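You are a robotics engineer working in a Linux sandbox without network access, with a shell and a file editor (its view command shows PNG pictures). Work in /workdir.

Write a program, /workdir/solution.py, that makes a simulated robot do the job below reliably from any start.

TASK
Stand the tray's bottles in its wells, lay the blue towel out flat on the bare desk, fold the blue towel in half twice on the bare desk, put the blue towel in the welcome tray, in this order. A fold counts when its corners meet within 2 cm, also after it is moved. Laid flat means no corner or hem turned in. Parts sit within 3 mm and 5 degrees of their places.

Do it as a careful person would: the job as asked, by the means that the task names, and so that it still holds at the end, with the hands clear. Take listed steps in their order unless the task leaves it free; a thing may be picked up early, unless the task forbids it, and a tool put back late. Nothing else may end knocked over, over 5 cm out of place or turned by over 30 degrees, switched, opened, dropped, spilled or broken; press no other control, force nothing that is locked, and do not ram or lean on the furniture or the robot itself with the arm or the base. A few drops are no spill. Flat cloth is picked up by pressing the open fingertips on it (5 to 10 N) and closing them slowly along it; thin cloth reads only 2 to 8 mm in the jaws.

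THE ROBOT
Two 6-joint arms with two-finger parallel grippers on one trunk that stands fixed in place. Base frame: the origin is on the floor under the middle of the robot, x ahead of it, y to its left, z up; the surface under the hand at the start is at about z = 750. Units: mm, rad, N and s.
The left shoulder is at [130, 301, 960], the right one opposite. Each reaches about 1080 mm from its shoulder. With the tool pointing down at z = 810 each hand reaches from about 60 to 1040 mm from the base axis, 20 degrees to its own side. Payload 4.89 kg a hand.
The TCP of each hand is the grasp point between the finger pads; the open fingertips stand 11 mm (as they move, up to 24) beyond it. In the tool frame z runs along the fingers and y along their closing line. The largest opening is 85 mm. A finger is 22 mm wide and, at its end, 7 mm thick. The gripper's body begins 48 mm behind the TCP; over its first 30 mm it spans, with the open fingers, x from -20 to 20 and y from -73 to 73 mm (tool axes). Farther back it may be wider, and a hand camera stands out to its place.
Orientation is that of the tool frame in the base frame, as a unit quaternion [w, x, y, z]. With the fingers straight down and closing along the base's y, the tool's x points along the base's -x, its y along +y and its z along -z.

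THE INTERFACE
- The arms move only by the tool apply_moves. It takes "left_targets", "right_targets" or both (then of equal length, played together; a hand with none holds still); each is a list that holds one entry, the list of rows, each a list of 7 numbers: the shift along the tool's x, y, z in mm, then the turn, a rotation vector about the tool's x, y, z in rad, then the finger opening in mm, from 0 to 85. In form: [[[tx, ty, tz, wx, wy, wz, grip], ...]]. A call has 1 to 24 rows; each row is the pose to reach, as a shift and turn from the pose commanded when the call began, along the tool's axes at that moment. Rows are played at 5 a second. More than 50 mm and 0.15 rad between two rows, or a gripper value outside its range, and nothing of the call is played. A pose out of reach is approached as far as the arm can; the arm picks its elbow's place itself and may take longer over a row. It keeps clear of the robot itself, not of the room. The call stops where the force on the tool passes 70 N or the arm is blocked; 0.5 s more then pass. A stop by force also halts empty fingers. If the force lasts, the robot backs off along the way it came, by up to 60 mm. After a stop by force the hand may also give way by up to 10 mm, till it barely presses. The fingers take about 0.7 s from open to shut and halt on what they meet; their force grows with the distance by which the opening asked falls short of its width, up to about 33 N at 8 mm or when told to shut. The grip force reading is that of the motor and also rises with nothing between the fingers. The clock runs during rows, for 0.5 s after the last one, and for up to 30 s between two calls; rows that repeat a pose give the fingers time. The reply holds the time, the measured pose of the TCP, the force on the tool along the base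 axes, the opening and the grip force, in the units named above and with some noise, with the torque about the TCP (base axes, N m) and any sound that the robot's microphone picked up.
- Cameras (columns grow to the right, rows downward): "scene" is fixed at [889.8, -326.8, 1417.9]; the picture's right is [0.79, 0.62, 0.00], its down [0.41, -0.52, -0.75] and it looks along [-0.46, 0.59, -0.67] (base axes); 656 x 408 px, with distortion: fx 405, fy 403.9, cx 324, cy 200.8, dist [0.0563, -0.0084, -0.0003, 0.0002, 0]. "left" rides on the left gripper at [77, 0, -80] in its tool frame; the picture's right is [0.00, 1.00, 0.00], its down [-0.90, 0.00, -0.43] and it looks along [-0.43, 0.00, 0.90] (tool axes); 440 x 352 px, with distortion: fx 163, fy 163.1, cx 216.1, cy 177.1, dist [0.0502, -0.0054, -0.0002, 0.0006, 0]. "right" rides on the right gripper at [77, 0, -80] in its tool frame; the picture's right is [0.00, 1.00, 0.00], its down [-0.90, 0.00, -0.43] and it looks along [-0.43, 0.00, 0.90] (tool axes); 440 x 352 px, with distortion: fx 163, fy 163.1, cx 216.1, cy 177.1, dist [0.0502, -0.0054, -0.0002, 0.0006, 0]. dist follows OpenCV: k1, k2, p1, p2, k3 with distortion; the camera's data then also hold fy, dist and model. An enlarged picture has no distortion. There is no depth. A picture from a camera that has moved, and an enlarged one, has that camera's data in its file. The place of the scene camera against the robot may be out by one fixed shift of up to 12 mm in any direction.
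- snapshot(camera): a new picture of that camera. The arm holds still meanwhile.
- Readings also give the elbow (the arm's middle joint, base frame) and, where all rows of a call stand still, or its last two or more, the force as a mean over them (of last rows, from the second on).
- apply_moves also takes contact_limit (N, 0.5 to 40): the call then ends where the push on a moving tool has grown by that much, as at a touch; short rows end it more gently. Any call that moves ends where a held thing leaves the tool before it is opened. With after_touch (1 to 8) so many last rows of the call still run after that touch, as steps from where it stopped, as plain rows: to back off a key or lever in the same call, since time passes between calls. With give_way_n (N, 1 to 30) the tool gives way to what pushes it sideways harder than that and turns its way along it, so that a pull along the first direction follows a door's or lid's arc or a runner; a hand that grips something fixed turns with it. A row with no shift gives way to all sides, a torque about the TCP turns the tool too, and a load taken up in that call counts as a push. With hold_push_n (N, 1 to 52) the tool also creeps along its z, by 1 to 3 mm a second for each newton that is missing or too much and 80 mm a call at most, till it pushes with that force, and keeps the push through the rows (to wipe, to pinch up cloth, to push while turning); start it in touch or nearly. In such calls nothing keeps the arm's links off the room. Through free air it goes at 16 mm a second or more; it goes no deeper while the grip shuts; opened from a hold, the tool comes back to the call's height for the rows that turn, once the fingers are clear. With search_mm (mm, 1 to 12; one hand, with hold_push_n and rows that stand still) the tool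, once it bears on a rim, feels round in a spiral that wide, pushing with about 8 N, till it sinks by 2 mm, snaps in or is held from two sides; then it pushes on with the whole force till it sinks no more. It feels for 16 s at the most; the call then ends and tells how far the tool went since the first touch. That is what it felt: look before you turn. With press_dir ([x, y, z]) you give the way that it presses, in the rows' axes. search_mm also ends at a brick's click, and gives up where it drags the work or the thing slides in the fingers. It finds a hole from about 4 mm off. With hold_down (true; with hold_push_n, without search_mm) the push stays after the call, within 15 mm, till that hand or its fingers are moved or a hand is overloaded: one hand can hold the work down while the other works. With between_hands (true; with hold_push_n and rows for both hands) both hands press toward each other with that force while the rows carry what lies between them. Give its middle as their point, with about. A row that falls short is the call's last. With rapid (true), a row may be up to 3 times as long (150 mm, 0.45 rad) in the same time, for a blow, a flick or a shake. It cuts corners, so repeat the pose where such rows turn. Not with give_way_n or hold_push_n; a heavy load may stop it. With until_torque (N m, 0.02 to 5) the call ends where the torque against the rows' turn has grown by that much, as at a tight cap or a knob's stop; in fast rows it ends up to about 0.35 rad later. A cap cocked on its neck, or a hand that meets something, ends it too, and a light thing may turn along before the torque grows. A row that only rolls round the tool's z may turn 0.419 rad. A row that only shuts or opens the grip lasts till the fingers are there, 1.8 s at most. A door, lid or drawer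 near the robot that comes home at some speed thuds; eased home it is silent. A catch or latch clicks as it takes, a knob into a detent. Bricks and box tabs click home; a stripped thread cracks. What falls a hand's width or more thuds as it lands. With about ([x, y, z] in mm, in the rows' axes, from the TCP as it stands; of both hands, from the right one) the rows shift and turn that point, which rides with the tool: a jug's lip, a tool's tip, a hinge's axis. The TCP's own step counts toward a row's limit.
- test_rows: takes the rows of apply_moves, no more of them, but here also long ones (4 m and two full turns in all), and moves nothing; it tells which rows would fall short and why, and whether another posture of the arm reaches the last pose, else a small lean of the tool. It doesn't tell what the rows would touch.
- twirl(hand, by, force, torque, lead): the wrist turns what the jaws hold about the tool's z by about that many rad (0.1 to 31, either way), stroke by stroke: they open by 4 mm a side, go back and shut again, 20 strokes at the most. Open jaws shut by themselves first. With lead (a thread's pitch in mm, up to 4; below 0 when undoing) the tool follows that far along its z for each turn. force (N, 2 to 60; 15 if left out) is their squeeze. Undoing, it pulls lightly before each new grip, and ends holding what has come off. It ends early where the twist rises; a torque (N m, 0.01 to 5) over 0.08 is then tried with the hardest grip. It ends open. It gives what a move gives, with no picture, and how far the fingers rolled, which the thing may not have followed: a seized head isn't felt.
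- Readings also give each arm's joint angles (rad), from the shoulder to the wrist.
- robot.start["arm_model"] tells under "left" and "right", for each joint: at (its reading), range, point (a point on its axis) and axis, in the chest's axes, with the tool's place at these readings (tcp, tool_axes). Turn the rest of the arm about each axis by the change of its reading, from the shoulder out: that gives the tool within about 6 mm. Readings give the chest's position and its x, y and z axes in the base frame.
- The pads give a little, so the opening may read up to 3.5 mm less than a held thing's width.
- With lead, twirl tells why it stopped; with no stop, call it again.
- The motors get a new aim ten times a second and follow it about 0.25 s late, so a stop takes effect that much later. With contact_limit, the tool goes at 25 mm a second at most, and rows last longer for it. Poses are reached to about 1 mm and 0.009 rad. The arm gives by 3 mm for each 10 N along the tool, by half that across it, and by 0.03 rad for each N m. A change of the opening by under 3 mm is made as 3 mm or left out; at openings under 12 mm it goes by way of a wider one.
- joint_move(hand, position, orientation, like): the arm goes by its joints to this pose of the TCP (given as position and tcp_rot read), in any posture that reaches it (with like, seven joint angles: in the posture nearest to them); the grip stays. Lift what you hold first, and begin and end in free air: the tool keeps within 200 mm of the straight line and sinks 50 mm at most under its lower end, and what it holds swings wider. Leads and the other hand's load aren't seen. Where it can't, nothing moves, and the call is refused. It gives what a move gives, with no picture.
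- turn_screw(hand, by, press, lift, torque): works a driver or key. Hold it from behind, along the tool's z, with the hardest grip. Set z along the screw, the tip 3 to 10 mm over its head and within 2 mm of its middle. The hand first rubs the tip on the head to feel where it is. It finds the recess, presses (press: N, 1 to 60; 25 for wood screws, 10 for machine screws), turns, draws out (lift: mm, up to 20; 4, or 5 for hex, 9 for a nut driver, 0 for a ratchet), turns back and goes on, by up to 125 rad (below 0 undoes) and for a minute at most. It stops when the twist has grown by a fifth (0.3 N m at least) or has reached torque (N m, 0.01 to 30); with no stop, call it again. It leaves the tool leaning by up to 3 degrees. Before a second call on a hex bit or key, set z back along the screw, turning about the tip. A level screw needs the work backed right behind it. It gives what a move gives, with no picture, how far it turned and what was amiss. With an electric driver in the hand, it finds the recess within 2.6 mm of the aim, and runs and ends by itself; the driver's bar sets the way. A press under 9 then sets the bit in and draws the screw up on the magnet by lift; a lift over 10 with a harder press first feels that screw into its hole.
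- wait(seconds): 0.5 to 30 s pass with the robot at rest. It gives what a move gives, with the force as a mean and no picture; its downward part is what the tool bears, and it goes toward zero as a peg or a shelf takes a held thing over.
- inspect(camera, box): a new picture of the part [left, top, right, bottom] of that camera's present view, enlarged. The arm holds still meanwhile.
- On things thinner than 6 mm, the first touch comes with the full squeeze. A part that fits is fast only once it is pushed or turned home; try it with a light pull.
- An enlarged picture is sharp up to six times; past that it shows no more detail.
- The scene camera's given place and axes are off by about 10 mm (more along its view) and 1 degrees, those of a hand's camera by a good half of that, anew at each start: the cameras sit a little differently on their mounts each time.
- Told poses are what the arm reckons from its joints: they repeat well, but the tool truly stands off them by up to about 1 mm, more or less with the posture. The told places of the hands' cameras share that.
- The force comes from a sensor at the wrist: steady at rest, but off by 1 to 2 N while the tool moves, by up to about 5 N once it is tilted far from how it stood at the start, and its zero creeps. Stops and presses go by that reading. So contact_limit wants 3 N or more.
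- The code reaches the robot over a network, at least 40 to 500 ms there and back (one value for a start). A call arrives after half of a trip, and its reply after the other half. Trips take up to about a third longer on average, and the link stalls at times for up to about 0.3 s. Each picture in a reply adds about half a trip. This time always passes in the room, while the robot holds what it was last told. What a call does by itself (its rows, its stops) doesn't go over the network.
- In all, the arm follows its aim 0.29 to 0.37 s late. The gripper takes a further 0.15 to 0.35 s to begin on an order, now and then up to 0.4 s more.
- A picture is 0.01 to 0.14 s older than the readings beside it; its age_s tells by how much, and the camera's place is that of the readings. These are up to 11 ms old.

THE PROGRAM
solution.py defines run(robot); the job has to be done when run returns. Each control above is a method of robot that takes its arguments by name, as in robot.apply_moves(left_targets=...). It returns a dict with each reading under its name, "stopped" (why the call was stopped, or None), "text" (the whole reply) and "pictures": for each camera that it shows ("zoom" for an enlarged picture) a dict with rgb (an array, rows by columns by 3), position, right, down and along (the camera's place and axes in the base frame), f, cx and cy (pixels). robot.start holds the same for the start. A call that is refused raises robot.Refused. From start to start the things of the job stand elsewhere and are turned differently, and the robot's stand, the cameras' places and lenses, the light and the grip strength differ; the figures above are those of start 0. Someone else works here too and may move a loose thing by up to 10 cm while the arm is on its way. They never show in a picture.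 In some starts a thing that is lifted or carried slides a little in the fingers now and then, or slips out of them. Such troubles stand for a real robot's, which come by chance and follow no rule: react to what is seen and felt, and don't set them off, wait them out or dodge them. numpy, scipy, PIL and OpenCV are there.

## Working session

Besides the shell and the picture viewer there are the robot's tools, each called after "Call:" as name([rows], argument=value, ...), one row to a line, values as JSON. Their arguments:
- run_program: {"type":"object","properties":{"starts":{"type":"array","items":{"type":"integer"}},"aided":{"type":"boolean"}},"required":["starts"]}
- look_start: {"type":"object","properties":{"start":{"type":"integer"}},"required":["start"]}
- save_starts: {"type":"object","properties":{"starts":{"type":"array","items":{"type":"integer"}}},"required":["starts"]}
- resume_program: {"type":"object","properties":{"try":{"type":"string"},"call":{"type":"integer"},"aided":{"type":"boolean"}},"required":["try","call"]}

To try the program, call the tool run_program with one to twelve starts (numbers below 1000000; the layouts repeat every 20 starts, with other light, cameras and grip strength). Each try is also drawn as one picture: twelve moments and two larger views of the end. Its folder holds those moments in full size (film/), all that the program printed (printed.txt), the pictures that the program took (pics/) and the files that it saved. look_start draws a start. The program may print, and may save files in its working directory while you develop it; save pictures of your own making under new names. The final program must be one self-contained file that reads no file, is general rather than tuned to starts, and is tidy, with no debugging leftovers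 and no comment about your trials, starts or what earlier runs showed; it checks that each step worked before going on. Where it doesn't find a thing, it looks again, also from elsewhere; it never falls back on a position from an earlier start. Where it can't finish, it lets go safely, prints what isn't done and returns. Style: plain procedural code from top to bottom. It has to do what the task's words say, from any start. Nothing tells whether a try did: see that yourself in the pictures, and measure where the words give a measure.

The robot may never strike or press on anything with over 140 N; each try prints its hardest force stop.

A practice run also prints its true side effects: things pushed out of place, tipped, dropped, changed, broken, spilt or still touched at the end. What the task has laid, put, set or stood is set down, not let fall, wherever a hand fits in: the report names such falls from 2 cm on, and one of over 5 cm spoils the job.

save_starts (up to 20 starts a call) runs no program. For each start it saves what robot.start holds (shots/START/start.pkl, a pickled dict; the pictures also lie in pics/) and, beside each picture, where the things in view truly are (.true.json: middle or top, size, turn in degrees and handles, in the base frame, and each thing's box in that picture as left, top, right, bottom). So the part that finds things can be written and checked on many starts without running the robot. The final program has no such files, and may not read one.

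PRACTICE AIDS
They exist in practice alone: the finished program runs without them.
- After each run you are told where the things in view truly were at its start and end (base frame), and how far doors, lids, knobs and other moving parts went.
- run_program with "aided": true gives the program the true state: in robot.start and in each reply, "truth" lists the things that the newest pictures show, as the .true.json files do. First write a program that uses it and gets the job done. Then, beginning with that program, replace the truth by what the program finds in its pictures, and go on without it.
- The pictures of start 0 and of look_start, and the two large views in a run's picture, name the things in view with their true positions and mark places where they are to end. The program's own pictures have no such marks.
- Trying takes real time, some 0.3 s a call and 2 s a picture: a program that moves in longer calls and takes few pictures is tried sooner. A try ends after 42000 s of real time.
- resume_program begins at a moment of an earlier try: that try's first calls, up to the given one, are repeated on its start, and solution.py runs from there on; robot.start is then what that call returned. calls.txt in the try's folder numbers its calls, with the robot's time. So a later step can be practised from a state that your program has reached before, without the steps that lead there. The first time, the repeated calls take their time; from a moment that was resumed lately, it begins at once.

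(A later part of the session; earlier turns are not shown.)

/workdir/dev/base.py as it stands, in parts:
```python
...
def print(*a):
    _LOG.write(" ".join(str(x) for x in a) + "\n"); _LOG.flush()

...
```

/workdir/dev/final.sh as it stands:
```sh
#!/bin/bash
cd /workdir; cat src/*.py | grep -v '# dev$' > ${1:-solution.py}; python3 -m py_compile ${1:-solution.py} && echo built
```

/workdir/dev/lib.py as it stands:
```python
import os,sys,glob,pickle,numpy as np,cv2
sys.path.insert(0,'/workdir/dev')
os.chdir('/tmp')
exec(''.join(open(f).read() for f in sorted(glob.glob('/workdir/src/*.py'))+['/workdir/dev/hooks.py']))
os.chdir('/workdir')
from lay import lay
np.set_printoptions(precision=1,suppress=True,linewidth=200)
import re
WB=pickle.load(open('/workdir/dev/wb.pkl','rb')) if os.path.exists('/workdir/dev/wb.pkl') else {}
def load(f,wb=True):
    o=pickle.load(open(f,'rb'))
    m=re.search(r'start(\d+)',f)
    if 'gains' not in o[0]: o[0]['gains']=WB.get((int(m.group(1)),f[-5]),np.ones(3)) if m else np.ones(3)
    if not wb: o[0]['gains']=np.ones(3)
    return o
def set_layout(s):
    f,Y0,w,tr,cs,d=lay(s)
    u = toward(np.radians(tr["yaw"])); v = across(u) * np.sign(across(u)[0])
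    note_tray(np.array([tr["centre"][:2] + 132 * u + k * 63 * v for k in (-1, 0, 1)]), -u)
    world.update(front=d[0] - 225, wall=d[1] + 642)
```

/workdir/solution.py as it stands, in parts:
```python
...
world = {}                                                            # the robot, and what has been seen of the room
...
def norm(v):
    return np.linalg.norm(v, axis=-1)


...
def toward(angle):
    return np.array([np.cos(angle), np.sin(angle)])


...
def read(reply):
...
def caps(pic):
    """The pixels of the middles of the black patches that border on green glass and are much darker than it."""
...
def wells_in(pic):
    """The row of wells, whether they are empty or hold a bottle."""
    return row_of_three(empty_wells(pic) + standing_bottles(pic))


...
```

```bash
cd /workdir && cat src/g_fold.py; cat dev/ends_109.txt; cat dev/ends.py
```

```text
# ---------------------------------------------------------------- folding, and into the tray

def midline_poses(outline):
    """Poses that pinch the towel at the middles of its short sides; None unless it lies flat along the bare desk."""
    if not (lies_flat(outline) and on_bare_desk(outline)):
        return None
    corners = as_rectangle(outline)[0]
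    a, b = (corners[0] + corners[3]) / 2, (corners[1] + corners[2]) / 2
    along = unit(b - a)
    return pair_poses(a + 18 * along + [CREEP, 0], b - 18 * along + [CREEP, 0], 0) if abs(along[1]) > 0.9 else None


def fold_frame(outline, way):
    """The middle of the folded towel, its long axis that points about this way, and its length."""
    corners = as_rectangle(outline)[0]
    along = unit(corners[1] + corners[2] - corners[0] - corners[3])
    axes = np.c_[along, across(along)] * np.sign(along @ way)
    local = (outline - corners.mean(0)) @ axes
    ends, sides = local[np.abs(local[:, 1]) < 30, 0], local[np.abs(local[:, 0]) < 30, 1]
    return corners.mean(0) + axes @ [ends.max() + ends.min(), sides.max() + sides.min()] / 2, axes[:, 0], np.ptp(ends)


def check_size(outline, long, short, leeway, trouble):
    """Raises this trouble unless the outline fills a rectangle of about this size."""
    sides = sorted(cv2.minAreaRect(outline.astype(np.float32))[1], reverse=True)
    log("size", np.round(sides), round(area(outline) / long / short, 2))  # dev
    if np.abs(np.subtract(sides, (long, short))).max() > leeway or area(outline) < 0.88 * long * short:
        raise Trouble(trouble)


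def first_fold():
    """Lifts the towel by its midline, so that its halves hang together, and lays them down to one side."""
    pinch(lay_out_flat())
    span = norm(fingertips("left")[:2] - fingertips("right")[:2])
    lift(HANDS, DESK + 170)
    lay_down({"right": on_desk(75, 45), "left": on_desk(75, 45 + span)}, 133)
    let_go(HANDS, 36, toward(np.pi))


def trail(tip, way, end, axis):
    """The (point, way) steps that draw a folded towel from tip to end, so that it swings in behind and lies along the axis."""
    steps, drag = [], tip - 120 * way
    while (end - tip) @ axis > 8 and len(steps) < 70:
        aim = end - max((end - drag) @ axis - 220, 0) * axis
        tip = tip + 16 * toward(heading(way) + np.clip(3 * wrap(heading(aim - drag) - heading(way)), -1.3, 1.3))
        way = unit(tip - drag)
        drag = tip - 120 * way
        steps.append((tip, way))
    return steps


def slanted(tip, way, lean):
    """The pose of the left hand with its shut fingertips at this point, leaning ahead along the way, its jaws closing along it."""
    R = down(heading(way) + np.pi / 2, lean, heading(-way))
    return tip - tip_length(0) * R[:, 2], R


def draw_by_fold(steps):
    """Draws the held fold through (point, way) steps, the hand leaning ahead as far as there is room."""
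    leans = [next((lean for lean in np.arange(FOLD_LEAN, -0.7, -0.05) if fits("left", *slanted(*step, lean))), None) for step in steps]
    if None in leans:
        raise Trouble("there is no room for the hand on the towel's way")
    leans = [min(other + 0.08 * abs(i - j) for j, other in enumerate(leans)) for i in range(len(leans))]
    log("leans", np.round(leans[::3], 2).tolist())  # dev
    travel({"left": [(*slanted(*step, lean), None) for step, lean in zip(steps, leans)]}, speed=120)
    check_held(["left"])


def sweep_shut(p, R, width, side):
    """Rows that shut the left hand's jaws while the finger on this side stays where it is."""
    openings = np.r_[width, np.linspace(width, 0, 13), 0, 0]
    return [(p + side * (width - max(opening, 7)) / 2 * R[:, 1], R, opening) for opening in openings]


def folded_once():
    outline = survey(on_desk(140, 225), DESK + 7)
    dev_strip(outline)  # dev
    check_size(outline, TOWEL_LONG, TOWEL_SHORT / 2, 14, "the first fold is askew")
    hems, top, way = see_layers(outline, DESK, 12)
    overhang = (hem_corner(hems, way, 0.15) - top) @ across(way)
    if norm(hem_corner(hems, way) - top) > 7.5 or overhang > 14:
        raise Trouble("the corners of the first fold do not meet")
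    return outline


def second_fold():
    """Pinches both layers at the right end, and lays that end on the left one."""
    first, last = far_corners(folded_once())
    way = unit(last - first)
    start, end = first + 56 * way + 58 * across(way), last - 60 * way + 54 * across(way)
    R = down(heading(way) - np.pi / 2, 0.12, heading(way))
    p = at(start, DESK + 10) - tip_length(62) * R[:, 2] - 31 * R[:, 1]
    hover({"left": (p, R)}, 62)
    move("left", p + 15 * UP)
    touch_down("left", p[2] - 10)
    play({"left": sweep_shut(hand["left"]["p"], R, 62, 1)}, hold_push_n=7, press_dir=(-R[2]).tolist())
    log("pinch", hands())  # dev
    if hand["left"]["opening"] < 6:
        raise Trouble("the jaws did not catch both layers")
    lean = next((lean for lean in (0.3, 0.2, 0.1) if fits("left", *slanted(at(end + 10 * way, DESK + 27), -way, -lean))), 0)
    arc = [slanted(at(start + part * (end - start), DESK + z), -way, -lean * part) + (None,)
           for part, z in ((0.08, 50), (0.25, 105), (0.5, 140), (0.8, 84), (1, 27))]
    travel({"left": arc}, speed=100, rest=1)
    log("hold", hands())  # dev
    move("left", grip=40, rest=3)
    move("left", *slanted(at(end + 65 * way, DESK + 27), -way, 0.25 - lean), speed=60)


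def hem_corner(outline, way, outward=1.0):
    """The far corner at the end that this way points to; with little weight outward, that of a layer that peeps out at the end."""
    return outline[np.argmax(outline @ (way - outward * across(way)))]


def look_at_hems(target):
    """A slanted close-up of the folded towel's corner."""
    views = [(yaw, lean) for lean in (-0.28, -0.2, -0.12, 0) for yaw in (-2.0, -1.8, -1.6)]
    return look_at("left", target, 190, 62, *next((view for view in views if fits("left", *view_pose(target, 190, *view))), views[-1]))


def top_corner(pic, corner, way, z):
    """The top layer's corner: slanted rays from within the towel meet its border first, which is followed till it turns or ends."""
    alongs, sides = np.arange(-75, 25, 0.33)[:, None, None], np.arange(26, -50, -0.33)[:, None]
    rays = corner + alongs * way + (sides - alongs / 2) * across(way)
    size = pic["f"] / norm(pic["position"] - at(corner, z))
    r, _, b = np.log(np.array(channels(pic)) + 8)
    sharpness = size * sum(gaussian_gradient_magnitude(shade, 0.5 * size, mode="nearest") for shade in (b, 3 * (b - r)))
    edges = (sample(pic, sharpness, at(rays, z)) > 0.16) & in_view(pic, at(rays, z), 4)
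    edges[-1] = True
    first = grey_closing(median_filter(edges.argmax(0), 15, mode="nearest"), 25, mode="nearest")
    count = np.r_[first[3:] - first[:-3] > 9, True].argmax() + 1
    dev_border(rays[first, np.arange(len(first))], count, sharpness)  # dev
    return hem_corner(rays[np.minimum(first[:count] + 5, len(rays) - 1), np.arange(count)], way)


def off_rim(point, way, R, width):
    """This point, taken back against the way till the fingers clear the tray's rim."""
    points = point - np.arange(16)[:, None] * way
    return next((point for point in points if room_for_fingers(point, R, width)), points[-1])


def draw_top_layer(corner, way, lag, floor, deeper):
    """Pinches the top layer's end beside this corner of it, draws it on by as much as it lags, and pats it down."""
    R = down(heading(way) - np.pi / 2)
    beside, height = (40, 17.5) if floor == DESK else (32, 18.5)
    p = at(off_rim(corner - 10 * way + beside * across(way), way, R, 40), floor + height - deeper + tip_length(40))
    hover({"left": (p, R)}, 40)
    move("left", p, speed=60)
    log("down", hands(), D["last"]["left_force"], ((p[:2] - corner) @ way).round())  # dev
    play({"left": [(q + (tip_length(opening) - tip_length(40)) * UP, R, opening) for q, _, opening in sweep_shut(p, R, 40, -1)]})
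    log("top layer", hands(), D["last"]["left_force"])  # dev
    p, two_layers = hand["left"]["p"], hand["left"]["opening"] > 5.9
    shift = 0.7 * lag if two_layers else lag + np.clip(lag @ way, 0, SPRING_BACK) * way + 2 * across(way)
    shift = shift * min(1, 30 / norm(shift))
    travel({"left": [(p + at(part * shift, z), None, None) for part, z in ((0, 25), (1, 25), (1, 4))]}, speed=60)
    move("left", grip=40, rest=3)
    pat = corner + shift - 14 * way + 18 * across(way)
    travel({"left": [(p + at(shift + 18 * way, 28), None, None), (at(pat, floor + 90), None, None)]}, speed=80)
    move("left", grip=0, rest=2)
    move("left", at(pat, floor + 65), speed=60)
    touch_down("left", floor + 20, 12)


def upright(p, way):
    """The left hand pointing down with its jaws across the way, its camera on the side where there is room."""
    R = down(heading(way) - np.pi)
    return R if fits("left", p, R) else down(heading(way))


def pat_corner(corner, way, floor):
    """Presses the tip of the top layer, which tends to stand up, onto the others."""
    R = upright(at(corner - 5 * across(way), floor + 10 + tip_length(0)), way)
    spots = [corner] if floor == DESK else [corner, corner + 2.4 * way - 4 * across(way)]
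    spots = [at(off_rim(spot, way, R, 0), floor + 20 + tip_length(0)) for spot in spots]
    hover({"left": (spots[0], R)}, 0)
    dev_pat("start", floor, way)  # dev
    for p in spots:
        travel({"left": [rise("left", p[2] + 15), (p + 15 * UP, None, None)]}, speed=100)
        touch_down("left", floor + 15, 14)
        dev_pat("pat", floor, way)  # dev


def stroke_upper_layers(corner, way, lag):
    """Slides the upper layers of the towel in the tray over the lower ones."""
    shift = 24 * unit(lag)
    p = at(corner - 25 * way + 44 * across(way), TRAY_FLOOR + 15 + tip_length(50))
    R = upright(p + at(shift, 0), way)
    hover({"left": (p, R)}, 50)
    move("left", p + 25 * UP)
    touch_down("left", TRAY_FLOOR + 10, 3)
    move("left", hand["left"]["p"] + np.interp(norm(lag), [24, 34], [0.6, -1]) * UP, rest=2)
    move("left", hand["left"]["p"] + at(shift, 0), speed=40, rest=2)
    log("stroked", shift.round(), 0, hands(), D["last"]["left_force"])  # dev


def see_layers(outline, floor, thickness=26):
    """The outline round the corners at the towel's left end, the top layer's corner, and the way along the towel to that end."""
    way = fold_frame(outline, toward(np.pi / 2))[1]
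    corner = hem_corner(outline, way)
    pic = look_at_hems(at(corner - 20 * way + 15 * across(way), floor + thickness - 6))
    log("CV", "f1l" if thickness < 20 else "desk" if floor == DESK else "tray", D["n"] - 1, *np.round(corner, 1), *np.round(way, 4), floor + 20)  # dev
    seen = towel_outline(pic, floor + 4, 8)
    if seen is None or norm(hem_corner(seen, way) - corner) > 32:
        raise Moved("the towel is no longer where it was")
    corner = hem_corner(seen, way)
    top = top_corner(pic, corner, way, floor + thickness)
    dev_stack(corner, top, way, floor)  # dev
    return seen[norm(seen - corner) < 28], top, way


def bring_corners_together(look, floor, deep_lag=np.inf):
    """Brings the lagging top layer up to the lowest layer's corner; from a lag of deep_lag on, the next layer has to come along."""
    corners, last_gap, deeper = [], np.inf, 0.0
    for attempt in range(12):
        hems, top, way = see_layers(look(), floor)
        corner = hem_corner(hems, way)
        corners.append(corner)
        lowest = corners[np.argmin(corners @ way)]
        if norm(corner - lowest) > 17:
            break
        lag = lowest + 4 * way + 4.5 * across(way) - top
        log("lag", lag.round(), (corner - lowest).round())  # dev
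        if norm(lag) < np.interp(attempt, [0, 4], [10, 15]):
            return pat_corner(top, way, floor)
        if norm(lag) > max(last_gap - 3, 15):
            deeper = min(deeper + 0.8, 1.6)
        last_gap = norm(lag)
        if lag @ way > deep_lag:
            stroke_upper_layers(top, way, lag)
        else:
            draw_top_layer(top, way, lag, floor, deeper)
    raise Trouble("the towel's corners do not meet")


def folded_on_desk():
    outline = survey(on_desk(140, 320), DESK + 12)
    fold_report("FOLD2", outline, toward(-np.pi / 2))  # dev
    check_size(outline, TOWEL_LONG / 2, TOWEL_SHORT / 2, 18, "the second fold is askew")
    return outline


def brush_down_curl():
    """Brushes the upper half's near corner flat if it stands up, which shows as edges well inside the outline."""
    for _ in range(4):
        outline = folded_on_desk()
        way = fold_frame(outline, toward(np.pi / 2))[1]
        corner = outline[np.argmax(outline @ (way + across(way)))]
        patch = corner - np.arange(36, 90)[:, None, None] * way - np.arange(14, 70)[:, None] * across(way)
        shade = np.log(sample(world["view"], channels(world["view"])[2], at(patch, world["level"])) + 8)
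        log("curl", np.percentile(gaussian_gradient_magnitude(shade, 1.5, mode="nearest"), 97).round(3))  # dev
        if np.percentile(gaussian_gradient_magnitude(shade, 1.5, mode="nearest"), 97) < 0.07:
            return
        p = at(corner - 110 * way - 30 * across(way), DESK + 38 + tip_length(20))
        hover({"left": (p, upright(p + at(110 * way, 0), way))}, 20)
        travel({"left": [(p, None, None), (p + at(110 * way, 0), None, None)]}, speed=80)
    raise Trouble("the upper half of the fold stays curled up")


def even_out_on_desk():
    brush_down_curl()
    bring_corners_together(folded_on_desk, DESK)


def take_by_fold(fold, way):
    """Slides one finger of the slanted left hand under the last fold, and grips it."""
    for lean in FOLD_LEAN - np.array([0, 0.1, 0.2]):
        R = slanted(np.zeros(3), way, lean)[1]
        lower_tip = tip_length(44) * R[:, 2] - 29 * R[:, 1] * np.sign(R[2, 1])
        start = at(fold + 24 * way, DESK + 1.5) - lower_tip
        if fits("left", start + 75 * UP, R) and fits("left", start + 8 * UP, R):
            break
    else:
        raise Trouble("the folded towel lies out of reach")
    hover({"left": (start, R)}, 44)
    move("left", start + 15 * UP)
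    touch_down("left", start[2] - 6)
    move("left", hand["left"]["p"] + 2 * UP)
    move("left", hand["left"]["p"] - at(30 * way, 0), speed=40)
    move("left", grip=0, rest=2)
    log("fold gripped", hands(), towel_truth())  # dev
    check_held(["left"])


def bottles_in_way():
    """Whether the wells are at the tray's left end, between its compartment and the bare desk."""
    return world["tray"]["axis"][1] < 0


def put_in_tray():
    """Draws the towel by its fold over the tray's rim, and high over the bottles if they stand in its way."""
    inward = world["tray"]["axis"] * (1 if bottles_in_way() else -1)
    heights = ([0, 15, 55, 290, 400], [41, 65, 135, 135, 40]) if bottles_in_way() else ([0, 30, 290, 330], [41, 55, 55, 28])
    middle, way, length = fold_frame(folded_on_desk(), inward)
    take_by_fold(middle + length / 2 * way, way)
    end = compartment() + (65 if bottles_in_way() else 63) * inward
    steps = trail(fingertips("left")[:2], way, end, inward)[:-1] + [(end, inward)]
    draw_by_fold([(at(tip, DESK + np.interp((end - tip) @ inward, *heights)), way) for tip, way in steps])
    move("left", grip=28, rest=3)
    along = hand["left"]["R"][:, 2]
    move("left", *slanted(fingertips("left") - 60 * along, inward, min(np.arccos(-along[2]), 0.55)), speed=80)
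    travel({"left": [rise("left", 950)]})


def folded_in_tray():
    outline = survey(compartment(), TRAY_FLOOR + 12)
    fold_report("TRAY", outline, toward(-np.pi / 2))  # dev
    log("in tray", ((as_rectangle(outline)[0] - compartment()) @ tray_axes()).round().tolist())  # dev
    check_size(outline, TOWEL_LONG / 2, TOWEL_SHORT / 2, 30, "the towel has come unfolded")
    if np.any(np.abs((outline - compartment()) @ tray_axes()) > COMPARTMENT_HALF + 6):
        raise Trouble("the towel lies on the tray's rim")
    return outline


def even_out_in_tray():
    bring_corners_together(folded_in_tray, TRAY_FLOOR, 33 if bottles_in_way() else 24)
    folded_in_tray()
687 [[651.0, 299.0, 777.0], [643.0, 309.0, 759.0], [652.0, 310.0, 766.0], [644.0, 306.0, 771.0]]
688 [[657.0, 142.0, 759.0], [655.0, 142.0, 780.0], [657.0, 139.0, 771.0], [661.0, 142.0, 765.0]]
697 [[652.0, 250.0, 764.0], [647.0, 254.0, 766.0], [648.0, 249.0, 776.0], [651.0, 243.0, 759.0]]
698 [[621.0, 76.0, 759.0], [625.0, 79.0, 778.0], [627.0, 75.0, 770.0], [628.0, 81.0, 765.0]]
681 [[561.0, 328.0, 759.0], [576.0, 323.0, 780.0], [577.0, 326.0, 770.0], [570.0, 327.0, 764.0]]
686 [[681.0, 294.0, 777.0], [683.0, 299.0, 759.0], [686.0, 301.0, 765.0], [678.0, 301.0, 772.0]]
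693 [[585.0, 179.0, 759.0], [592.0, 181.0, 774.0], [582.0, 187.0, 770.0], [589.0, 180.0, 765.0]]
694 [[666.0, 194.0, 759.0], [673.0, 193.0, 776.0], [666.0, 190.0, 770.0], [671.0, 195.0, 765.0]]
696 [[694.0, 147.0, 765.0], [692.0, 149.0, 771.0], [687.0, 144.0, 777.0], [688.0, 146.0, 759.0]]
699 [[597.0, 293.0, 764.0], [598.0, 289.0, 774.0], [586.0, 295.0, 776.0], [594.0, 295.0, 759.0]]
689 [[702.0, 249.0, 775.0], [688.0, 254.0, 759.0], [698.0, 254.0, 763.0], [708.0, 257.0, 769.0]]
import sys,re,ast,numpy as np
# stdin: lines "start [[..],[..],[..],[..]]"
for l in sys.stdin:
    m=re.match(r'\s*(\d+)\s+(\[\[.*\]\])',l)
    if not m: continue
    c=np.array(ast.literal_eval(m.group(2)),float); c=c[np.argsort(c[:,2],kind='stable')]
    d=c[:,None]-c
    print(m.group(1),'XY %.1f'%np.linalg.norm(d[...,:2],axis=-1).max(),'3D %.1f'%np.linalg.norm(d,axis=-1).max(),(c-c[0])[1:].astype(int).tolist())
```

```bash
cd /workdir && cat > dev/regress.py <<'EOF'
exec(open('/workdir/dev/lib.py').read())
from multiprocessing import Pool
OLD={}; exec(open('/workdir/dev/solution_109.py').read(),OLD)
def one(f):
    try: pic,tr,hd,w=load(f)
    except Exception: return None
    if not tr or pic['position'][2]<1050: return None
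    T=[t for t in tr if t['name']=='welcome tray' and 'centre' in t]
    if not T: return None
    a=np.radians(T[0]['yaw']); c=np.array(T[0]['centre'][:2])+132*toward(a)
    world.pop('tray',None)
    if 'tray' in w and 'wells' in w['tray']: world['tray']=w['tray']
    st=lambda r: 0 if r is None else 1 if norm(r.mean(0)-c)<18 else 2
    return f,st(OLD['wells_in'](pic)),st(wells_in(pic)),len(OLD['caps'](pic)),len(caps(pic))
if __name__=='__main__':
    fs=sorted(glob.glob('runs/*/*_r.pkl'))
    with Pool(2) as p: R=[r for r in p.map(one,fs,chunksize=20) if r]
    from collections import Counter
    print(Counter((r[1],r[2]) for r in R))
    for r in R:
        if r[1]!=r[2] or r[3]!=r[4] or r[2]==2: print(r)
EOF
time OMP_NUM_THREADS=1 timeout 400 python3 dev/regress.py; dev/final.sh; python3 dev/lint.py solution.py | grep -v "unused local"; diff dev/solution_109.py solution.py
```

```text
Counter({(1, 1): 1425, (0, 0): 2, (2, 1): 1})
('runs/015_start11/003_r.pkl', 1, 1, 2, 3)
('runs/018_start11/003_r.pkl', 1, 1, 2, 3)
('runs/019_start11/003_r.pkl', 1, 1, 2, 3)
('runs/035_start11/003_r.pkl', 1, 1, 2, 3)
('runs/061_start1/407_r.pkl', 2, 1, 3, 3)
('runs/094_start213/003_r.pkl', 1, 1, 2, 3)
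('runs/098_start411/003_r.pkl', 1, 1, 2, 3)
('runs/100_start451/003_r.pkl', 1, 1, 2, 3)
built
unused {'run'}
329c329
<     """Refines the middle of a well from the steps in brightness along rays."""
---
>     """Refines the middle of a well from the steps in brightness along rays; None if they do not lie on a circle."""
337c337
<     return middle
---
>     return middle if np.mean(np.abs(fit.fun) < 1.2) > 0.7 else None
352c352,353
<     return [well_middle(pic, image, p[:2]) for p in grid[peaks][np.argsort(-score[peaks])[:8]]]
---
>     middles = [well_middle(pic, image, p[:2]) for p in grid[peaks][np.argsort(-score[peaks])[:10]]]
>     return [middle for middle in middles if middle is not None]
374c375
<     """The pixels of the middles of the black patches that border on green glass and are much darker than it."""
---
>     """The pixels of the middles of the black patches that border on green glass and are darker than it: much so, unless round."""
378a380
>     depth = cv2.distanceTransform(black, cv2.DIST_L2, 5)
385c387,389
<             if len(glass) > 50 * pixels_per_mm ** 2 and np.median(shade[labels == i]) < min(size / 350, 0.63) * np.percentile(glass, 80):
---
>             radius = depth[labels == i].max() / pixels_per_mm
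>             brightest = 0.82 if radius > 9.5 and size < 5.5 * radius ** 2 else min(size / 350, 0.63)
>             if len(glass) > 50 * pixels_per_mm ** 2 and np.median(shade[labels == i]) < brightest * np.percentile(glass, 80):
402,403c406,410
<     """The row of wells, whether they are empty or hold a bottle."""
<     return row_of_three(empty_wells(pic) + standing_bottles(pic))
---
>     """The row of wells, whether they are empty or hold a bottle; in doubt, the row nearest to where they last were."""
>     points = empty_wells(pic) + standing_bottles(pic)
>     if "tray" in world:
>         points.sort(key=lambda point: norm(world["tray"]["wells"] - point).min())
>     return row_of_three(points)
505c512,515
<         pic = look_at("right", at(world["tray"]["middle"] - 15 * axis, 840), 280 + 30 * attempt, 105 + 12 * attempt)
---
>         try:
>             pic = look_at("right", at(world["tray"]["middle"] - 15 * axis, 840), 280 + 30 * attempt, 105 + 12 * attempt)
>         except Trouble:
>             continue
real	1m56.641s
user	3m32.312s
sys	0m8.762s
```

```bash
cd /workdir && cp solution.py dev/solution_110.py && cp -r src dev/src_110 && grep -c "# dev\|log(\"" solution.py
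```

```text
0
```

Call:
run_program(starts=[700,701,702,703,704,705,707,709,710,711,712,715])

```text
start 700: the program ran to its end; ended at 555 s after 230 calls; force stops 0; side effects: none; picture: runs/110_start700/film.png
truly, at the start (base frame, mm): welcome tray middle [592.0, 103.0, 764.0], turned -86.0 degrees; mouthwash bottle middle [564.0, 207.0, 798.0], turned -86.0 degrees; mouthwash bottle middle [615.0, 138.0, 798.0], turned -86.0 degrees; mouthwash bottle middle [580.0, 63.0, 798.0], turned -86.0 degrees; blue towel middle [641.0, 472.0, 771.0], its own corners [[656.0, 516.0, 753.0], [717.0, 400.0, 753.0], [638.0, 362.0, 753.0], [549.0, 562.0, 753.0]], 29% lying open; bare desk top [665.0, 294.0, 750.0], turned -90.0 degrees; welcome tray top [590.0, 136.0, 756.0], turned -86.0 degrees; white box middle [862.0, 50.0, 825.0], turned -93.0 degrees
truly, at the end (base frame, mm): welcome tray middle [592.0, 103.0, 764.0], turned -86.0 degrees; mouthwash bottle middle [539.0, -33.0, 798.0], turned -81.0 degrees; mouthwash bottle middle [602.0, -28.0, 798.0], turned -81.0 degrees; mouthwash bottle middle [665.0, -23.0, 798.0], turned -93.0 degrees; blue towel middle [591.0, 148.0, 769.0], its own corners [[652.0, 247.0, 759.0], [653.0, 247.0, 778.0], [659.0, 244.0, 770.0], [655.0, 247.0, 765.0]], 26% lying open; bare desk top [665.0, 294.0, 750.0], turned -90.0 degrees; welcome tray top [590.0, 136.0, 756.0], turned -86.0 degrees; white box middle [862.0, 50.0, 825.0], turned -93.0 degrees
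Done.

start 701: the program ran to its end; ended at 887 s after 367 calls; force stops 0; side effects: none; picture: runs/110_start701/film.png
truly, at the start (base frame, mm): welcome tray middle [497.0, 210.0, 764.0], turned -94.0 degrees; mouthwash bottle middle [485.0, 316.0, 798.0], turned -94.0 degrees; mouthwash bottle middle [525.0, 241.0, 798.0], turned -94.0 degrees; mouthwash bottle middle [479.0, 172.0, 798.0], turned -94.0 degrees; blue towel middle [519.0, 466.0, 772.0], its own corners [[527.0, 509.0, 753.0], [595.0, 401.0, 753.0], [514.0, 347.0, 790.0], [412.0, 546.0, 753.0]], 30% lying open; bare desk top [565.0, 294.0, 750.0], turned -90.0 degrees; welcome tray top [500.0, 243.0, 756.0], turned -94.0 degrees; white box middle [763.0, 50.0, 825.0], turned -93.0 degrees
truly, at the end (base frame, mm): welcome tray middle [497.0, 210.0, 764.0], turned -94.0 degrees; mouthwash bottle middle [423.0, 84.0, 798.0], turned -103.0 degrees; mouthwash bottle middle [487.0, 79.0, 798.0], turned -87.0 degrees; mouthwash bottle middle [550.0, 74.0, 798.0], turned -101.0 degrees; blue towel middle [496.0, 255.0, 769.0], its own corners [[558.0, 357.0, 770.0], [568.0, 347.0, 765.0], [564.0, 346.0, 759.0], [572.0, 346.0, 776.0]], 26% lying open; bare desk top [565.0, 294.0, 750.0], turned -90.0 degrees; welcome tray top [500.0, 243.0, 756.0], turned -94.0 degrees; white box middle [763.0, 50.0, 825.0], turned -93.0 degrees
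Setback: stopped in row 6 (right hand): the held thing left the tool; the commanded pose is now the measured one
Done.

start 702: the program ran to its end; ended at 481 s after 229 calls; force stops 0; side effects: none; picture: runs/110_start702/film.png
truly, at the start (base frame, mm): welcome tray middle [623.0, 103.0, 764.0], turned -93.0 degrees; mouthwash bottle middle [609.0, 209.0, 798.0], turned -93.0 degrees; mouthwash bottle middle [650.0, 135.0, 798.0], turned -93.0 degrees; mouthwash bottle middle [606.0, 65.0, 798.0], turned -93.0 degrees; blue towel middle [659.0, 470.0, 771.0], its own corners [[663.0, 518.0, 753.0], [739.0, 413.0, 753.0], [665.0, 345.0, 756.0], [552.0, 554.0, 753.0]], 30% lying open; bare desk top [715.0, 294.0, 750.0], turned -90.0 degrees; welcome tray top [625.0, 136.0, 756.0], turned -93.0 degrees; white box middle [912.0, 50.0, 825.0], turned -93.0 degrees
truly, at the end (base frame, mm): welcome tray middle [623.0, 103.0, 764.0], turned -93.0 degrees; mouthwash bottle middle [552.0, -25.0, 798.0], turned -98.0 degrees; mouthwash bottle middle [616.0, -28.0, 798.0], turned -97.0 degrees; mouthwash bottle middle [680.0, -32.0, 798.0], turned -97.0 degrees; blue towel middle [629.0, 147.0, 768.0], its own corners [[701.0, 238.0, 759.0], [702.0, 234.0, 779.0], [704.0, 239.0, 774.0], [705.0, 237.0, 765.0]], 26% lying open; bare desk top [715.0, 294.0, 750.0], turned -90.0 degrees; welcome tray top [625.0, 136.0, 756.0], turned -93.0 degrees; white box middle [912.0, 50.0, 825.0], turned -93.0 degrees
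Done.

start 703: the program ran to its end; ended at 679 s after 290 calls; force stops 0; side effects: none; picture: runs/110_start703/film.png
truly, at the start (base frame, mm): welcome tray middle [647.0, 2.0, 764.0], turned -94.0 degrees; mouthwash bottle middle [633.0, 108.0, 798.0], turned -94.0 degrees; mouthwash bottle middle [673.0, 34.0, 798.0], turned -94.0 degrees; mouthwash bottle middle [629.0, -36.0, 798.0], turned -94.0 degrees; blue towel middle [664.0, 366.0, 770.0], its own corners [[672.0, 411.0, 753.0], [738.0, 304.0, 753.0], [665.0, 242.0, 761.0], [562.0, 442.0, 753.0]], 30% lying open; bare desk top [715.0, 194.0, 750.0], turned -90.0 degrees; welcome tray top [649.0, 35.0, 756.0], turned -94.0 degrees
truly, at the end (base frame, mm): welcome tray middle [647.0, 2.0, 764.0], turned -94.0 degrees; mouthwash bottle middle [574.0, -126.0, 798.0], turned -99.0 degrees; mouthwash bottle middle [638.0, -129.0, 798.0], turned -98.0 degrees; mouthwash bottle middle [703.0, -134.0, 798.0], turned -99.0 degrees; blue towel middle [647.0, 49.0, 769.0], its own corners [[714.0, 144.0, 759.0], [715.0, 147.0, 780.0], [717.0, 143.0, 771.0], [719.0, 144.0, 765.0]], 25% lying open; bare desk top [715.0, 194.0, 750.0], turned -90.0 degrees; welcome tray top [649.0, 35.0, 756.0], turned -94.0 degrees; white box middle [912.0, -50.0, 825.0], turned -93.0 degrees
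Setback: the corners of the first fold do not meet
Done.

start 704: the program ran to its end; ended at 543 s after 254 calls; force stops 0; side effects: none; picture: runs/110_start704/film.png
truly, at the start (base frame, mm): welcome tray middle [575.0, 53.0, 764.0], turned -89.0 degrees; mouthwash bottle middle [552.0, 158.0, 798.0], turned -89.0 degrees; mouthwash bottle middle [599.0, 87.0, 798.0], turned -89.0 degrees; mouthwash bottle middle [561.0, 14.0, 798.0], turned -89.0 degrees; blue towel middle [635.0, 427.0, 771.0], its own corners [[638.0, 474.0, 753.0], [706.0, 362.0, 753.0], [641.0, 311.0, 754.0], [526.0, 510.0, 753.0]], 28% lying open; bare desk top [665.0, 244.0, 750.0], turned -90.0 degrees; welcome tray top [574.0, 86.0, 756.0], turned -89.0 degrees; white box middle [862.0, 0.0, 825.0], turned -93.0 degrees
truly, at the end (base frame, mm): welcome tray middle [575.0, 53.0, 764.0], turned -89.0 degrees; mouthwash bottle middle [515.0, -80.0, 798.0], turned -87.0 degrees; mouthwash bottle middle [579.0, -78.0, 798.0], turned -87.0 degrees; mouthwash bottle middle [642.0, -77.0, 798.0], turned -98.0 degrees; blue towel middle [574.0, 92.0, 768.0], its own corners [[636.0, 199.0, 767.0], [635.0, 186.0, 773.0], [630.0, 191.0, 777.0], [633.0, 197.0, 759.0]], 26% lying open; bare desk top [665.0, 244.0, 750.0], turned -90.0 degrees; welcome tray top [574.0, 86.0, 756.0], turned -89.0 degrees; white box middle [862.0, 0.0, 825.0], turned -93.0 degrees
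Done.

start 705: the program ran to its end; ended at 759 s after 297 calls; force stops 0; side effects: none; picture: runs/110_start705/film.png
truly, at the start (base frame, mm): welcome tray middle [583.0, 102.0, 764.0], turned -92.0 degrees; mouthwash bottle middle [566.0, 208.0, 798.0], turned -92.0 degrees; mouthwash bottle middle [609.0, 134.0, 798.0], turned -92.0 degrees; mouthwash bottle middle [567.0, 64.0, 798.0], turned -92.0 degrees; blue towel middle [609.0, 477.0, 771.0], its own corners [[613.0, 524.0, 753.0], [680.0, 412.0, 753.0], [613.0, 358.0, 755.0], [502.0, 563.0, 753.0]], 29% lying open; bare desk top [665.0, 294.0, 750.0], turned -90.0 degrees; welcome tray top [584.0, 135.0, 756.0], turned -92.0 degrees; white box middle [863.0, 50.0, 825.0], turned -93.0 degrees
truly, at the end (base frame, mm): welcome tray middle [583.0, 102.0, 764.0], turned -92.0 degrees; mouthwash bottle middle [514.0, -27.0, 798.0], turned -95.0 degrees; mouthwash bottle middle [578.0, -30.0, 798.0], turned -96.0 degrees; mouthwash bottle middle [642.0, -31.0, 798.0], turned -102.0 degrees; blue towel middle [584.0, 147.0, 768.0], its own corners [[658.0, 239.0, 759.0], [658.0, 238.0, 775.0], [649.0, 245.0, 771.0], [652.0, 238.0, 765.0]], 25% lying open; bare desk top [665.0, 294.0, 750.0], turned -90.0 degrees; welcome tray top [584.0, 135.0, 756.0], turned -92.0 degrees; white box middle [863.0, 50.0, 825.0], turned -93.0 degrees
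Setback: the corners of the first fold do not meet
Done.

start 707: the program ran to its end; ended at 674 s after 309 calls; force stops 0; side effects: none; picture: runs/110_start707/film.png
truly, at the start (base frame, mm): welcome tray middle [584.0, 155.0, 764.0], turned -91.0 degrees; mouthwash bottle middle [565.0, 260.0, 798.0], turned -91.0 degrees; mouthwash bottle middle [609.0, 187.0, 798.0], turned -91.0 degrees; mouthwash bottle middle [568.0, 116.0, 798.0], turned -91.0 degrees; blue towel middle [653.0, 527.0, 771.0], its own corners [[661.0, 571.0, 753.0], [729.0, 460.0, 753.0], [662.0, 410.0, 755.0], [546.0, 605.0, 753.0]], 30% lying open; bare desk top [665.0, 344.0, 750.0], turned -90.0 degrees; welcome tray top [584.0, 188.0, 756.0], turned -91.0 degrees; white box middle [863.0, 100.0, 825.0], turned -93.0 degrees
truly, at the end (base frame, mm): welcome tray middle [583.0, 155.0, 764.0], turned -91.0 degrees; mouthwash bottle middle [518.0, 24.0, 798.0], turned -92.0 degrees; mouthwash bottle middle [582.0, 23.0, 798.0], turned -93.0 degrees; mouthwash bottle middle [647.0, 22.0, 798.0], turned -101.0 degrees; blue towel middle [586.0, 202.0, 768.0], its own corners [[651.0, 296.0, 759.0], [656.0, 291.0, 778.0], [651.0, 298.0, 770.0], [653.0, 309.0, 759.0]], 27% lying open; bare desk top [665.0, 344.0, 750.0], turned -90.0 degrees; welcome tray top [584.0, 188.0, 756.0], turned -91.0 degrees; white box middle [863.0, 100.0, 825.0], turned -93.0 degrees
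Setback: stopped in row 1 (left hand): the held thing left the tool; the commanded pose is now the measured one
Done.

start 709: the program ran to its end; ended at 1149 s after 471 calls; force stops 0; side effects: none; picture: runs/110_start709/film.png
truly, at the start (base frame, mm): welcome tray middle [634.0, 104.0, 764.0], turned -85.0 degrees; mouthwash bottle middle [605.0, 207.0, 798.0], turned -85.0 degrees; mouthwash bottle middle [656.0, 140.0, 798.0], turned -85.0 degrees; mouthwash bottle middle [623.0, 64.0, 798.0], turned -85.0 degrees; blue towel middle [661.0, 470.0, 770.0], its own corners [[664.0, 518.0, 753.0], [737.0, 417.0, 754.0], [690.0, 352.0, 753.0], [551.0, 549.0, 754.0]], 31% lying open; bare desk top [715.0, 294.0, 750.0], turned -90.0 degrees; welcome tray top [631.0, 137.0, 756.0], turned -85.0 degrees
truly, at the end (base frame, mm): welcome tray middle [634.0, 104.0, 764.0], turned -85.0 degrees; mouthwash bottle middle [582.0, -33.0, 798.0], turned -79.0 degrees; mouthwash bottle middle [646.0, -27.0, 798.0], turned -80.0 degrees; mouthwash bottle middle [709.0, -22.0, 798.0], turned -94.0 degrees; blue towel middle [631.0, 146.0, 768.0], its own corners [[692.0, 242.0, 763.0], [700.0, 245.0, 767.0], [696.0, 241.0, 775.0], [682.0, 246.0, 759.0]], 26% lying open; bare desk top [715.0, 294.0, 750.0], turned -90.0 degrees; welcome tray top [631.0, 137.0, 756.0], turned -85.0 degrees; white box middle [913.0, 50.0, 825.0], turned -93.0 degrees
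Setback: the corners of the first fold do not meet
Setback: stopped in row 6 (right hand): the held thing left the tool; the commanded pose is now the measured one
Done.

start 710: the program ran to its end; ended at 478 s after 230 calls; force stops 0; side effects: none; picture: runs/110_start710/film.png
truly, at the start (base frame, mm): welcome tray middle [641.0, 37.0, 764.0], turned -94.0 degrees; mouthwash bottle middle [628.0, 143.0, 798.0], turned -94.0 degrees; mouthwash bottle middle [668.0, 68.0, 798.0], turned -94.0 degrees; mouthwash bottle middle [623.0, -1.0, 798.0], turned -94.0 degrees; blue towel middle [680.0, 340.0, 770.0], its own corners [[684.0, 387.0, 753.0], [760.0, 283.0, 753.0], [686.0, 214.0, 756.0], [574.0, 422.0, 753.0]], 30% lying open; bare desk top [715.0, 144.0, 750.0], turned -90.0 degrees; welcome tray top [643.0, 70.0, 756.0], turned -94.0 degrees; white box middle [912.0, -100.0, 825.0], turned -93.0 degrees
truly, at the end (base frame, mm): welcome tray middle [641.0, 37.0, 764.0], turned -94.0 degrees; mouthwash bottle middle [567.0, -90.0, 798.0], turned -101.0 degrees; mouthwash bottle middle [631.0, -94.0, 798.0], turned -87.0 degrees; mouthwash bottle middle [695.0, -98.0, 798.0], turned -100.0 degrees; blue towel middle [644.0, 81.0, 769.0], its own corners [[712.0, 171.0, 759.0], [723.0, 170.0, 778.0], [723.0, 171.0, 770.0], [718.0, 171.0, 764.0]], 26% lying open; bare desk top [715.0, 144.0, 750.0], turned -90.0 degrees; welcome tray top [643.0, 70.0, 756.0], turned -94.0 degrees; white box middle [912.0, -100.0, 825.0], turned -93.0 degrees
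Done.

start 711: the program ran to its end; ended at 426 s after 206 calls; force stops 0; side effects: none; picture: runs/110_start711/film.png
truly, at the start (base frame, mm): welcome tray middle [497.0, -68.0, 764.0], turned -94.0 degrees; mouthwash bottle middle [484.0, 38.0, 798.0], turned -94.0 degrees; mouthwash bottle middle [524.0, -37.0, 798.0], turned -94.0 degrees; mouthwash bottle middle [479.0, -106.0, 798.0], turned -94.0 degrees; blue towel middle [510.0, 312.0, 770.0], its own corners [[518.0, 358.0, 753.0], [584.0, 251.0, 754.0], [512.0, 190.0, 762.0], [403.0, 392.0, 753.0]], 31% lying open; bare desk top [565.0, 144.0, 750.0], turned -90.0 degrees; welcome tray top [499.0, -35.0, 756.0], turned -94.0 degrees; white box middle [762.0, -100.0, 825.0], turned -93.0 degrees; thick USB cable middle [870.0, 116.0, 759.0]; battery charger cord middle [971.0, 152.0, 761.0]; battery charger plug middle [939.0, 99.0, 755.0], turned 100.0 degrees
truly, at the end (base frame, mm): welcome tray middle [497.0, -68.0, 764.0], turned -94.0 degrees; mouthwash bottle middle [424.0, -195.0, 798.0], turned -102.0 degrees; mouthwash bottle middle [488.0, -200.0, 798.0], turned -101.0 degrees; mouthwash bottle middle [551.0, -204.0, 798.0], turned -99.0 degrees; blue towel middle [500.0, -23.0, 769.0], its own corners [[572.0, 64.0, 759.0], [582.0, 56.0, 778.0], [578.0, 67.0, 773.0], [583.0, 68.0, 763.0]], 27% lying open; bare desk top [565.0, 144.0, 750.0], turned -90.0 degrees; welcome tray top [499.0, -35.0, 756.0], turned -94.0 degrees; white box middle [762.0, -100.0, 825.0], turned -93.0 degrees
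Done.

start 712: the program ran to its end; ended at 670 s after 312 calls; force stops 0; side effects: none; picture: runs/110_start712/film.png
truly, at the start (base frame, mm): welcome tray middle [568.0, 104.0, 764.0], turned -91.0 degrees; mouthwash bottle middle [549.0, 209.0, 798.0], turned -91.0 degrees; mouthwash bottle middle [593.0, 137.0, 798.0], turned -91.0 degrees; mouthwash bottle middle [552.0, 65.0, 798.0], turned -91.0 degrees; blue towel middle [591.0, 472.0, 771.0], its own corners [[595.0, 518.0, 753.0], [672.0, 414.0, 753.0], [604.0, 350.0, 756.0], [484.0, 551.0, 753.0]], 29% lying open; bare desk top [665.0, 294.0, 750.0], turned -90.0 degrees; welcome tray top [568.0, 137.0, 756.0], turned -91.0 degrees; white box middle [863.0, 50.0, 825.0], turned -93.0 degrees
truly, at the end (base frame, mm): welcome tray middle [568.0, 104.0, 764.0], turned -91.0 degrees; mouthwash bottle middle [502.0, -27.0, 798.0], turned -93.0 degrees; mouthwash bottle middle [566.0, -27.0, 798.0], turned -94.0 degrees; mouthwash bottle middle [629.0, -29.0, 798.0], turned -101.0 degrees; blue towel middle [569.0, 145.0, 769.0], its own corners [[628.0, 247.0, 761.0], [634.0, 242.0, 779.0], [634.0, 239.0, 771.0], [635.0, 241.0, 762.0]], 26% lying open; bare desk top [665.0, 294.0, 750.0], turned -90.0 degrees; welcome tray top [568.0, 137.0, 756.0], turned -91.0 degrees; white box middle [863.0, 50.0, 825.0], turned -93.0 degrees
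Setback: stopped in row 7 (right hand): the held thing left the tool; the commanded pose is now the measured one
Setback: the corners of the first fold do not meet
Done.

start 715: the program ran to its end; ended at 672 s after 292 calls; force stops 0; side effects: none; picture: runs/110_start715/film.png
truly, at the start (base frame, mm): welcome tray middle [552.0, 69.0, 764.0], turned -93.0 degrees; mouthwash bottle middle [537.0, 175.0, 798.0], turned -93.0 degrees; mouthwash bottle middle [579.0, 101.0, 798.0], turned -93.0 degrees; mouthwash bottle middle [536.0, 31.0, 798.0], turned -93.0 degrees; blue towel middle [599.0, 383.0, 770.0], its own corners [[608.0, 431.0, 753.0], [671.0, 322.0, 754.0], [608.0, 260.0, 757.0], [505.0, 478.0, 753.0]], 31% lying open; bare desk top [615.0, 194.0, 750.0], turned -90.0 degrees; welcome tray top [554.0, 102.0, 756.0], turned -93.0 degrees; white box middle [812.0, -50.0, 825.0], turned -93.0 degrees
truly, at the end (base frame, mm): welcome tray middle [552.0, 69.0, 764.0], turned -93.0 degrees; mouthwash bottle middle [483.0, -59.0, 798.0], turned -96.0 degrees; mouthwash bottle middle [546.0, -62.0, 798.0], turned -97.0 degrees; mouthwash bottle middle [610.0, -65.0, 798.0], turned -96.0 degrees; blue towel middle [558.0, 110.0, 768.0], its own corners [[629.0, 203.0, 759.0], [636.0, 195.0, 777.0], [630.0, 199.0, 772.0], [636.0, 202.0, 766.0]], 26% lying open; bare desk top [615.0, 194.0, 750.0], turned -90.0 degrees; welcome tray top [554.0, 102.0, 756.0], turned -93.0 degrees; white box middle [812.0, -50.0, 825.0], turned -93.0 degrees
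Setback: the corners of the first fold do not meet
Done.
```

```bash
cd /workdir && cat > dev/ends_110.txt <<'EOF'
700 [[652.0, 247.0, 759.0], [653.0, 247.0, 778.0], [659.0, 244.0, 770.0], [655.0, 247.0, 765.0]]
701 [[558.0, 357.0, 770.0], [568.0, 347.0, 765.0], [564.0, 346.0, 759.0], [572.0, 346.0, 776.0]]
702 [[701.0, 238.0, 759.0], [702.0, 234.0, 779.0], [704.0, 239.0, 774.0], [705.0, 237.0, 765.0]]
703 [[714.0, 144.0, 759.0], [715.0, 147.0, 780.0], [717.0, 143.0, 771.0], [719.0, 144.0, 765.0]]
704 [[636.0, 199.0, 767.0], [635.0, 186.0, 773.0], [630.0, 191.0, 777.0], [633.0, 197.0, 759.0]]
705 [[658.0, 239.0, 759.0], [658.0, 238.0, 775.0], [649.0, 245.0, 771.0], [652.0, 238.0, 765.0]]
707 [[651.0, 296.0, 759.0], [656.0, 291.0, 778.0], [651.0, 298.0, 770.0], [653.0, 309.0, 759.0]]
709 [[692.0, 242.0, 763.0], [700.0, 245.0, 767.0], [696.0, 241.0, 775.0], [682.0, 246.0, 759.0]]
710 [[712.0, 171.0, 759.0], [723.0, 170.0, 778.0], [723.0, 171.0, 770.0], [718.0, 171.0, 764.0]]
711 [[572.0, 64.0, 759.0], [582.0, 56.0, 778.0], [578.0, 67.0, 773.0], [583.0, 68.0, 763.0]]
712 [[628.0, 247.0, 761.0], [634.0, 242.0, 779.0], [634.0, 239.0, 771.0], [635.0, 241.0, 762.0]]
715 [[629.0, 203.0, 759.0], [636.0, 195.0, 777.0], [630.0, 199.0, 772.0], [636.0, 202.0, 766.0]]
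EOF
python3 dev/ends.py < dev/ends_110.txt
python3 - <<'EOF'
import numpy as np
T={700:((592,103,-86),[(539,-33),(602,-28),(665,-23)]),701:((497,210,-94),[(423,84),(487,79),(550,74)]),702:((623,103,-93),[(552,-25),(616,-28),(680,-32)]),703:((647,2,-94),[(574,-126),(638,-129),(703,-134)]),704:((575,53,-89),[(515,-80),(579,-78),(642,-77)]),705:((583,102,-92),[(514,-27),(578,-30),(642,-31)]),707:((583,155,-91),[(518,24),(582,23),(647,22)]),709:((634,104,-85),[(582,-33),(646,-27),(709,-22)]),710:((641,37,-94),[(567,-90),(631,-94),(695,-98)]),711:((497,-68,-94),[(424,-195),(488,-200),(551,-204)]),712:((568,104,-91),[(502,-27),(566,-27),(629,-29)]),715:((552,69,-93),[(483,-59),(546,-62),(610,-65)])}
for s,((x,y,a),B) in T.items():
    a=np.radians(a);u=np.array([np.cos(a),np.sin(a)]);v=np.array([-u[1],u[0]])
    print(s,[round(float(np.linalg.norm(np.array([x,y])+132*u+k*63.5*v-b)),1) for k,b in zip((-1,0,1),B)])
EOF
cmp solution.py dev/solution_110.py && echo same; grep -n "open(\|pickle\|truth\|# dev\|import " solution.py
```

```text
700 XY 7.6 3D 19.0 [[3, 0, 6], [7, -3, 11], [1, 0, 19]]
701 XY 17.8 3D 18.8 [[4, 1, 6], [-6, 11, 11], [8, 0, 17]]
702 XY 5.4 3D 20.4 [[4, -1, 6], [3, 1, 15], [1, -4, 20]]
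703 XY 5.0 3D 21.2 [[5, 0, 6], [3, -1, 12], [1, 3, 21]]
704 XY 13.0 3D 19.2 [[3, 2, 8], [2, -11, 14], [-3, -6, 18]]
705 XY 11.4 3D 16.2 [[-6, -1, 6], [-9, 6, 12], [0, -1, 16]]
707 XY 18.2 3D 26.3 [[2, 13, 0], [0, 2, 11], [5, -5, 19]]
709 XY 18.0 3D 21.8 [[10, -4, 4], [18, -1, 8], [14, -5, 16]]
710 XY 11.0 3D 22.0 [[6, 0, 5], [11, 0, 11], [11, -1, 19]]
711 XY 12.8 3D 22.9 [[11, 4, 4], [6, 3, 14], [10, -8, 19]]
712 XY 10.0 3D 19.6 [[7, -6, 1], [6, -8, 10], [6, -5, 18]]
715 XY 10.6 3D 20.9 [[7, -1, 7], [1, -4, 13], [7, -8, 18]]
700 [1.1, 1.0, 1.3]
701 [1.9, 1.0, 1.1]
702 [0.8, 0.8, 0.5]
703 [0.9, 0.7, 1.9]
704 [1.2, 2.0, 1.5]
705 [1.2, 0.4, 1.1]
707 [0.8, 1.3, 2.8]
709 [0.2, 0.7, 0.2]
710 [1.5, 1.0, 1.1]
711 [0.5, 0.4, 0.2]
712 [0.2, 1.0, 0.2]
715 [1.4, 1.2, 1.9]
same
5:from itertools import combinations, product
7:import cv2
8:import numpy as np
9:from scipy.ndimage import gaussian_filter1d, gaussian_gradient_magnitude, grey_closing, map_coordinates, maximum_filter1d, median_filter
10:from scipy.optimize import least_squares
11:from scipy.spatial.transform import Rotation
```

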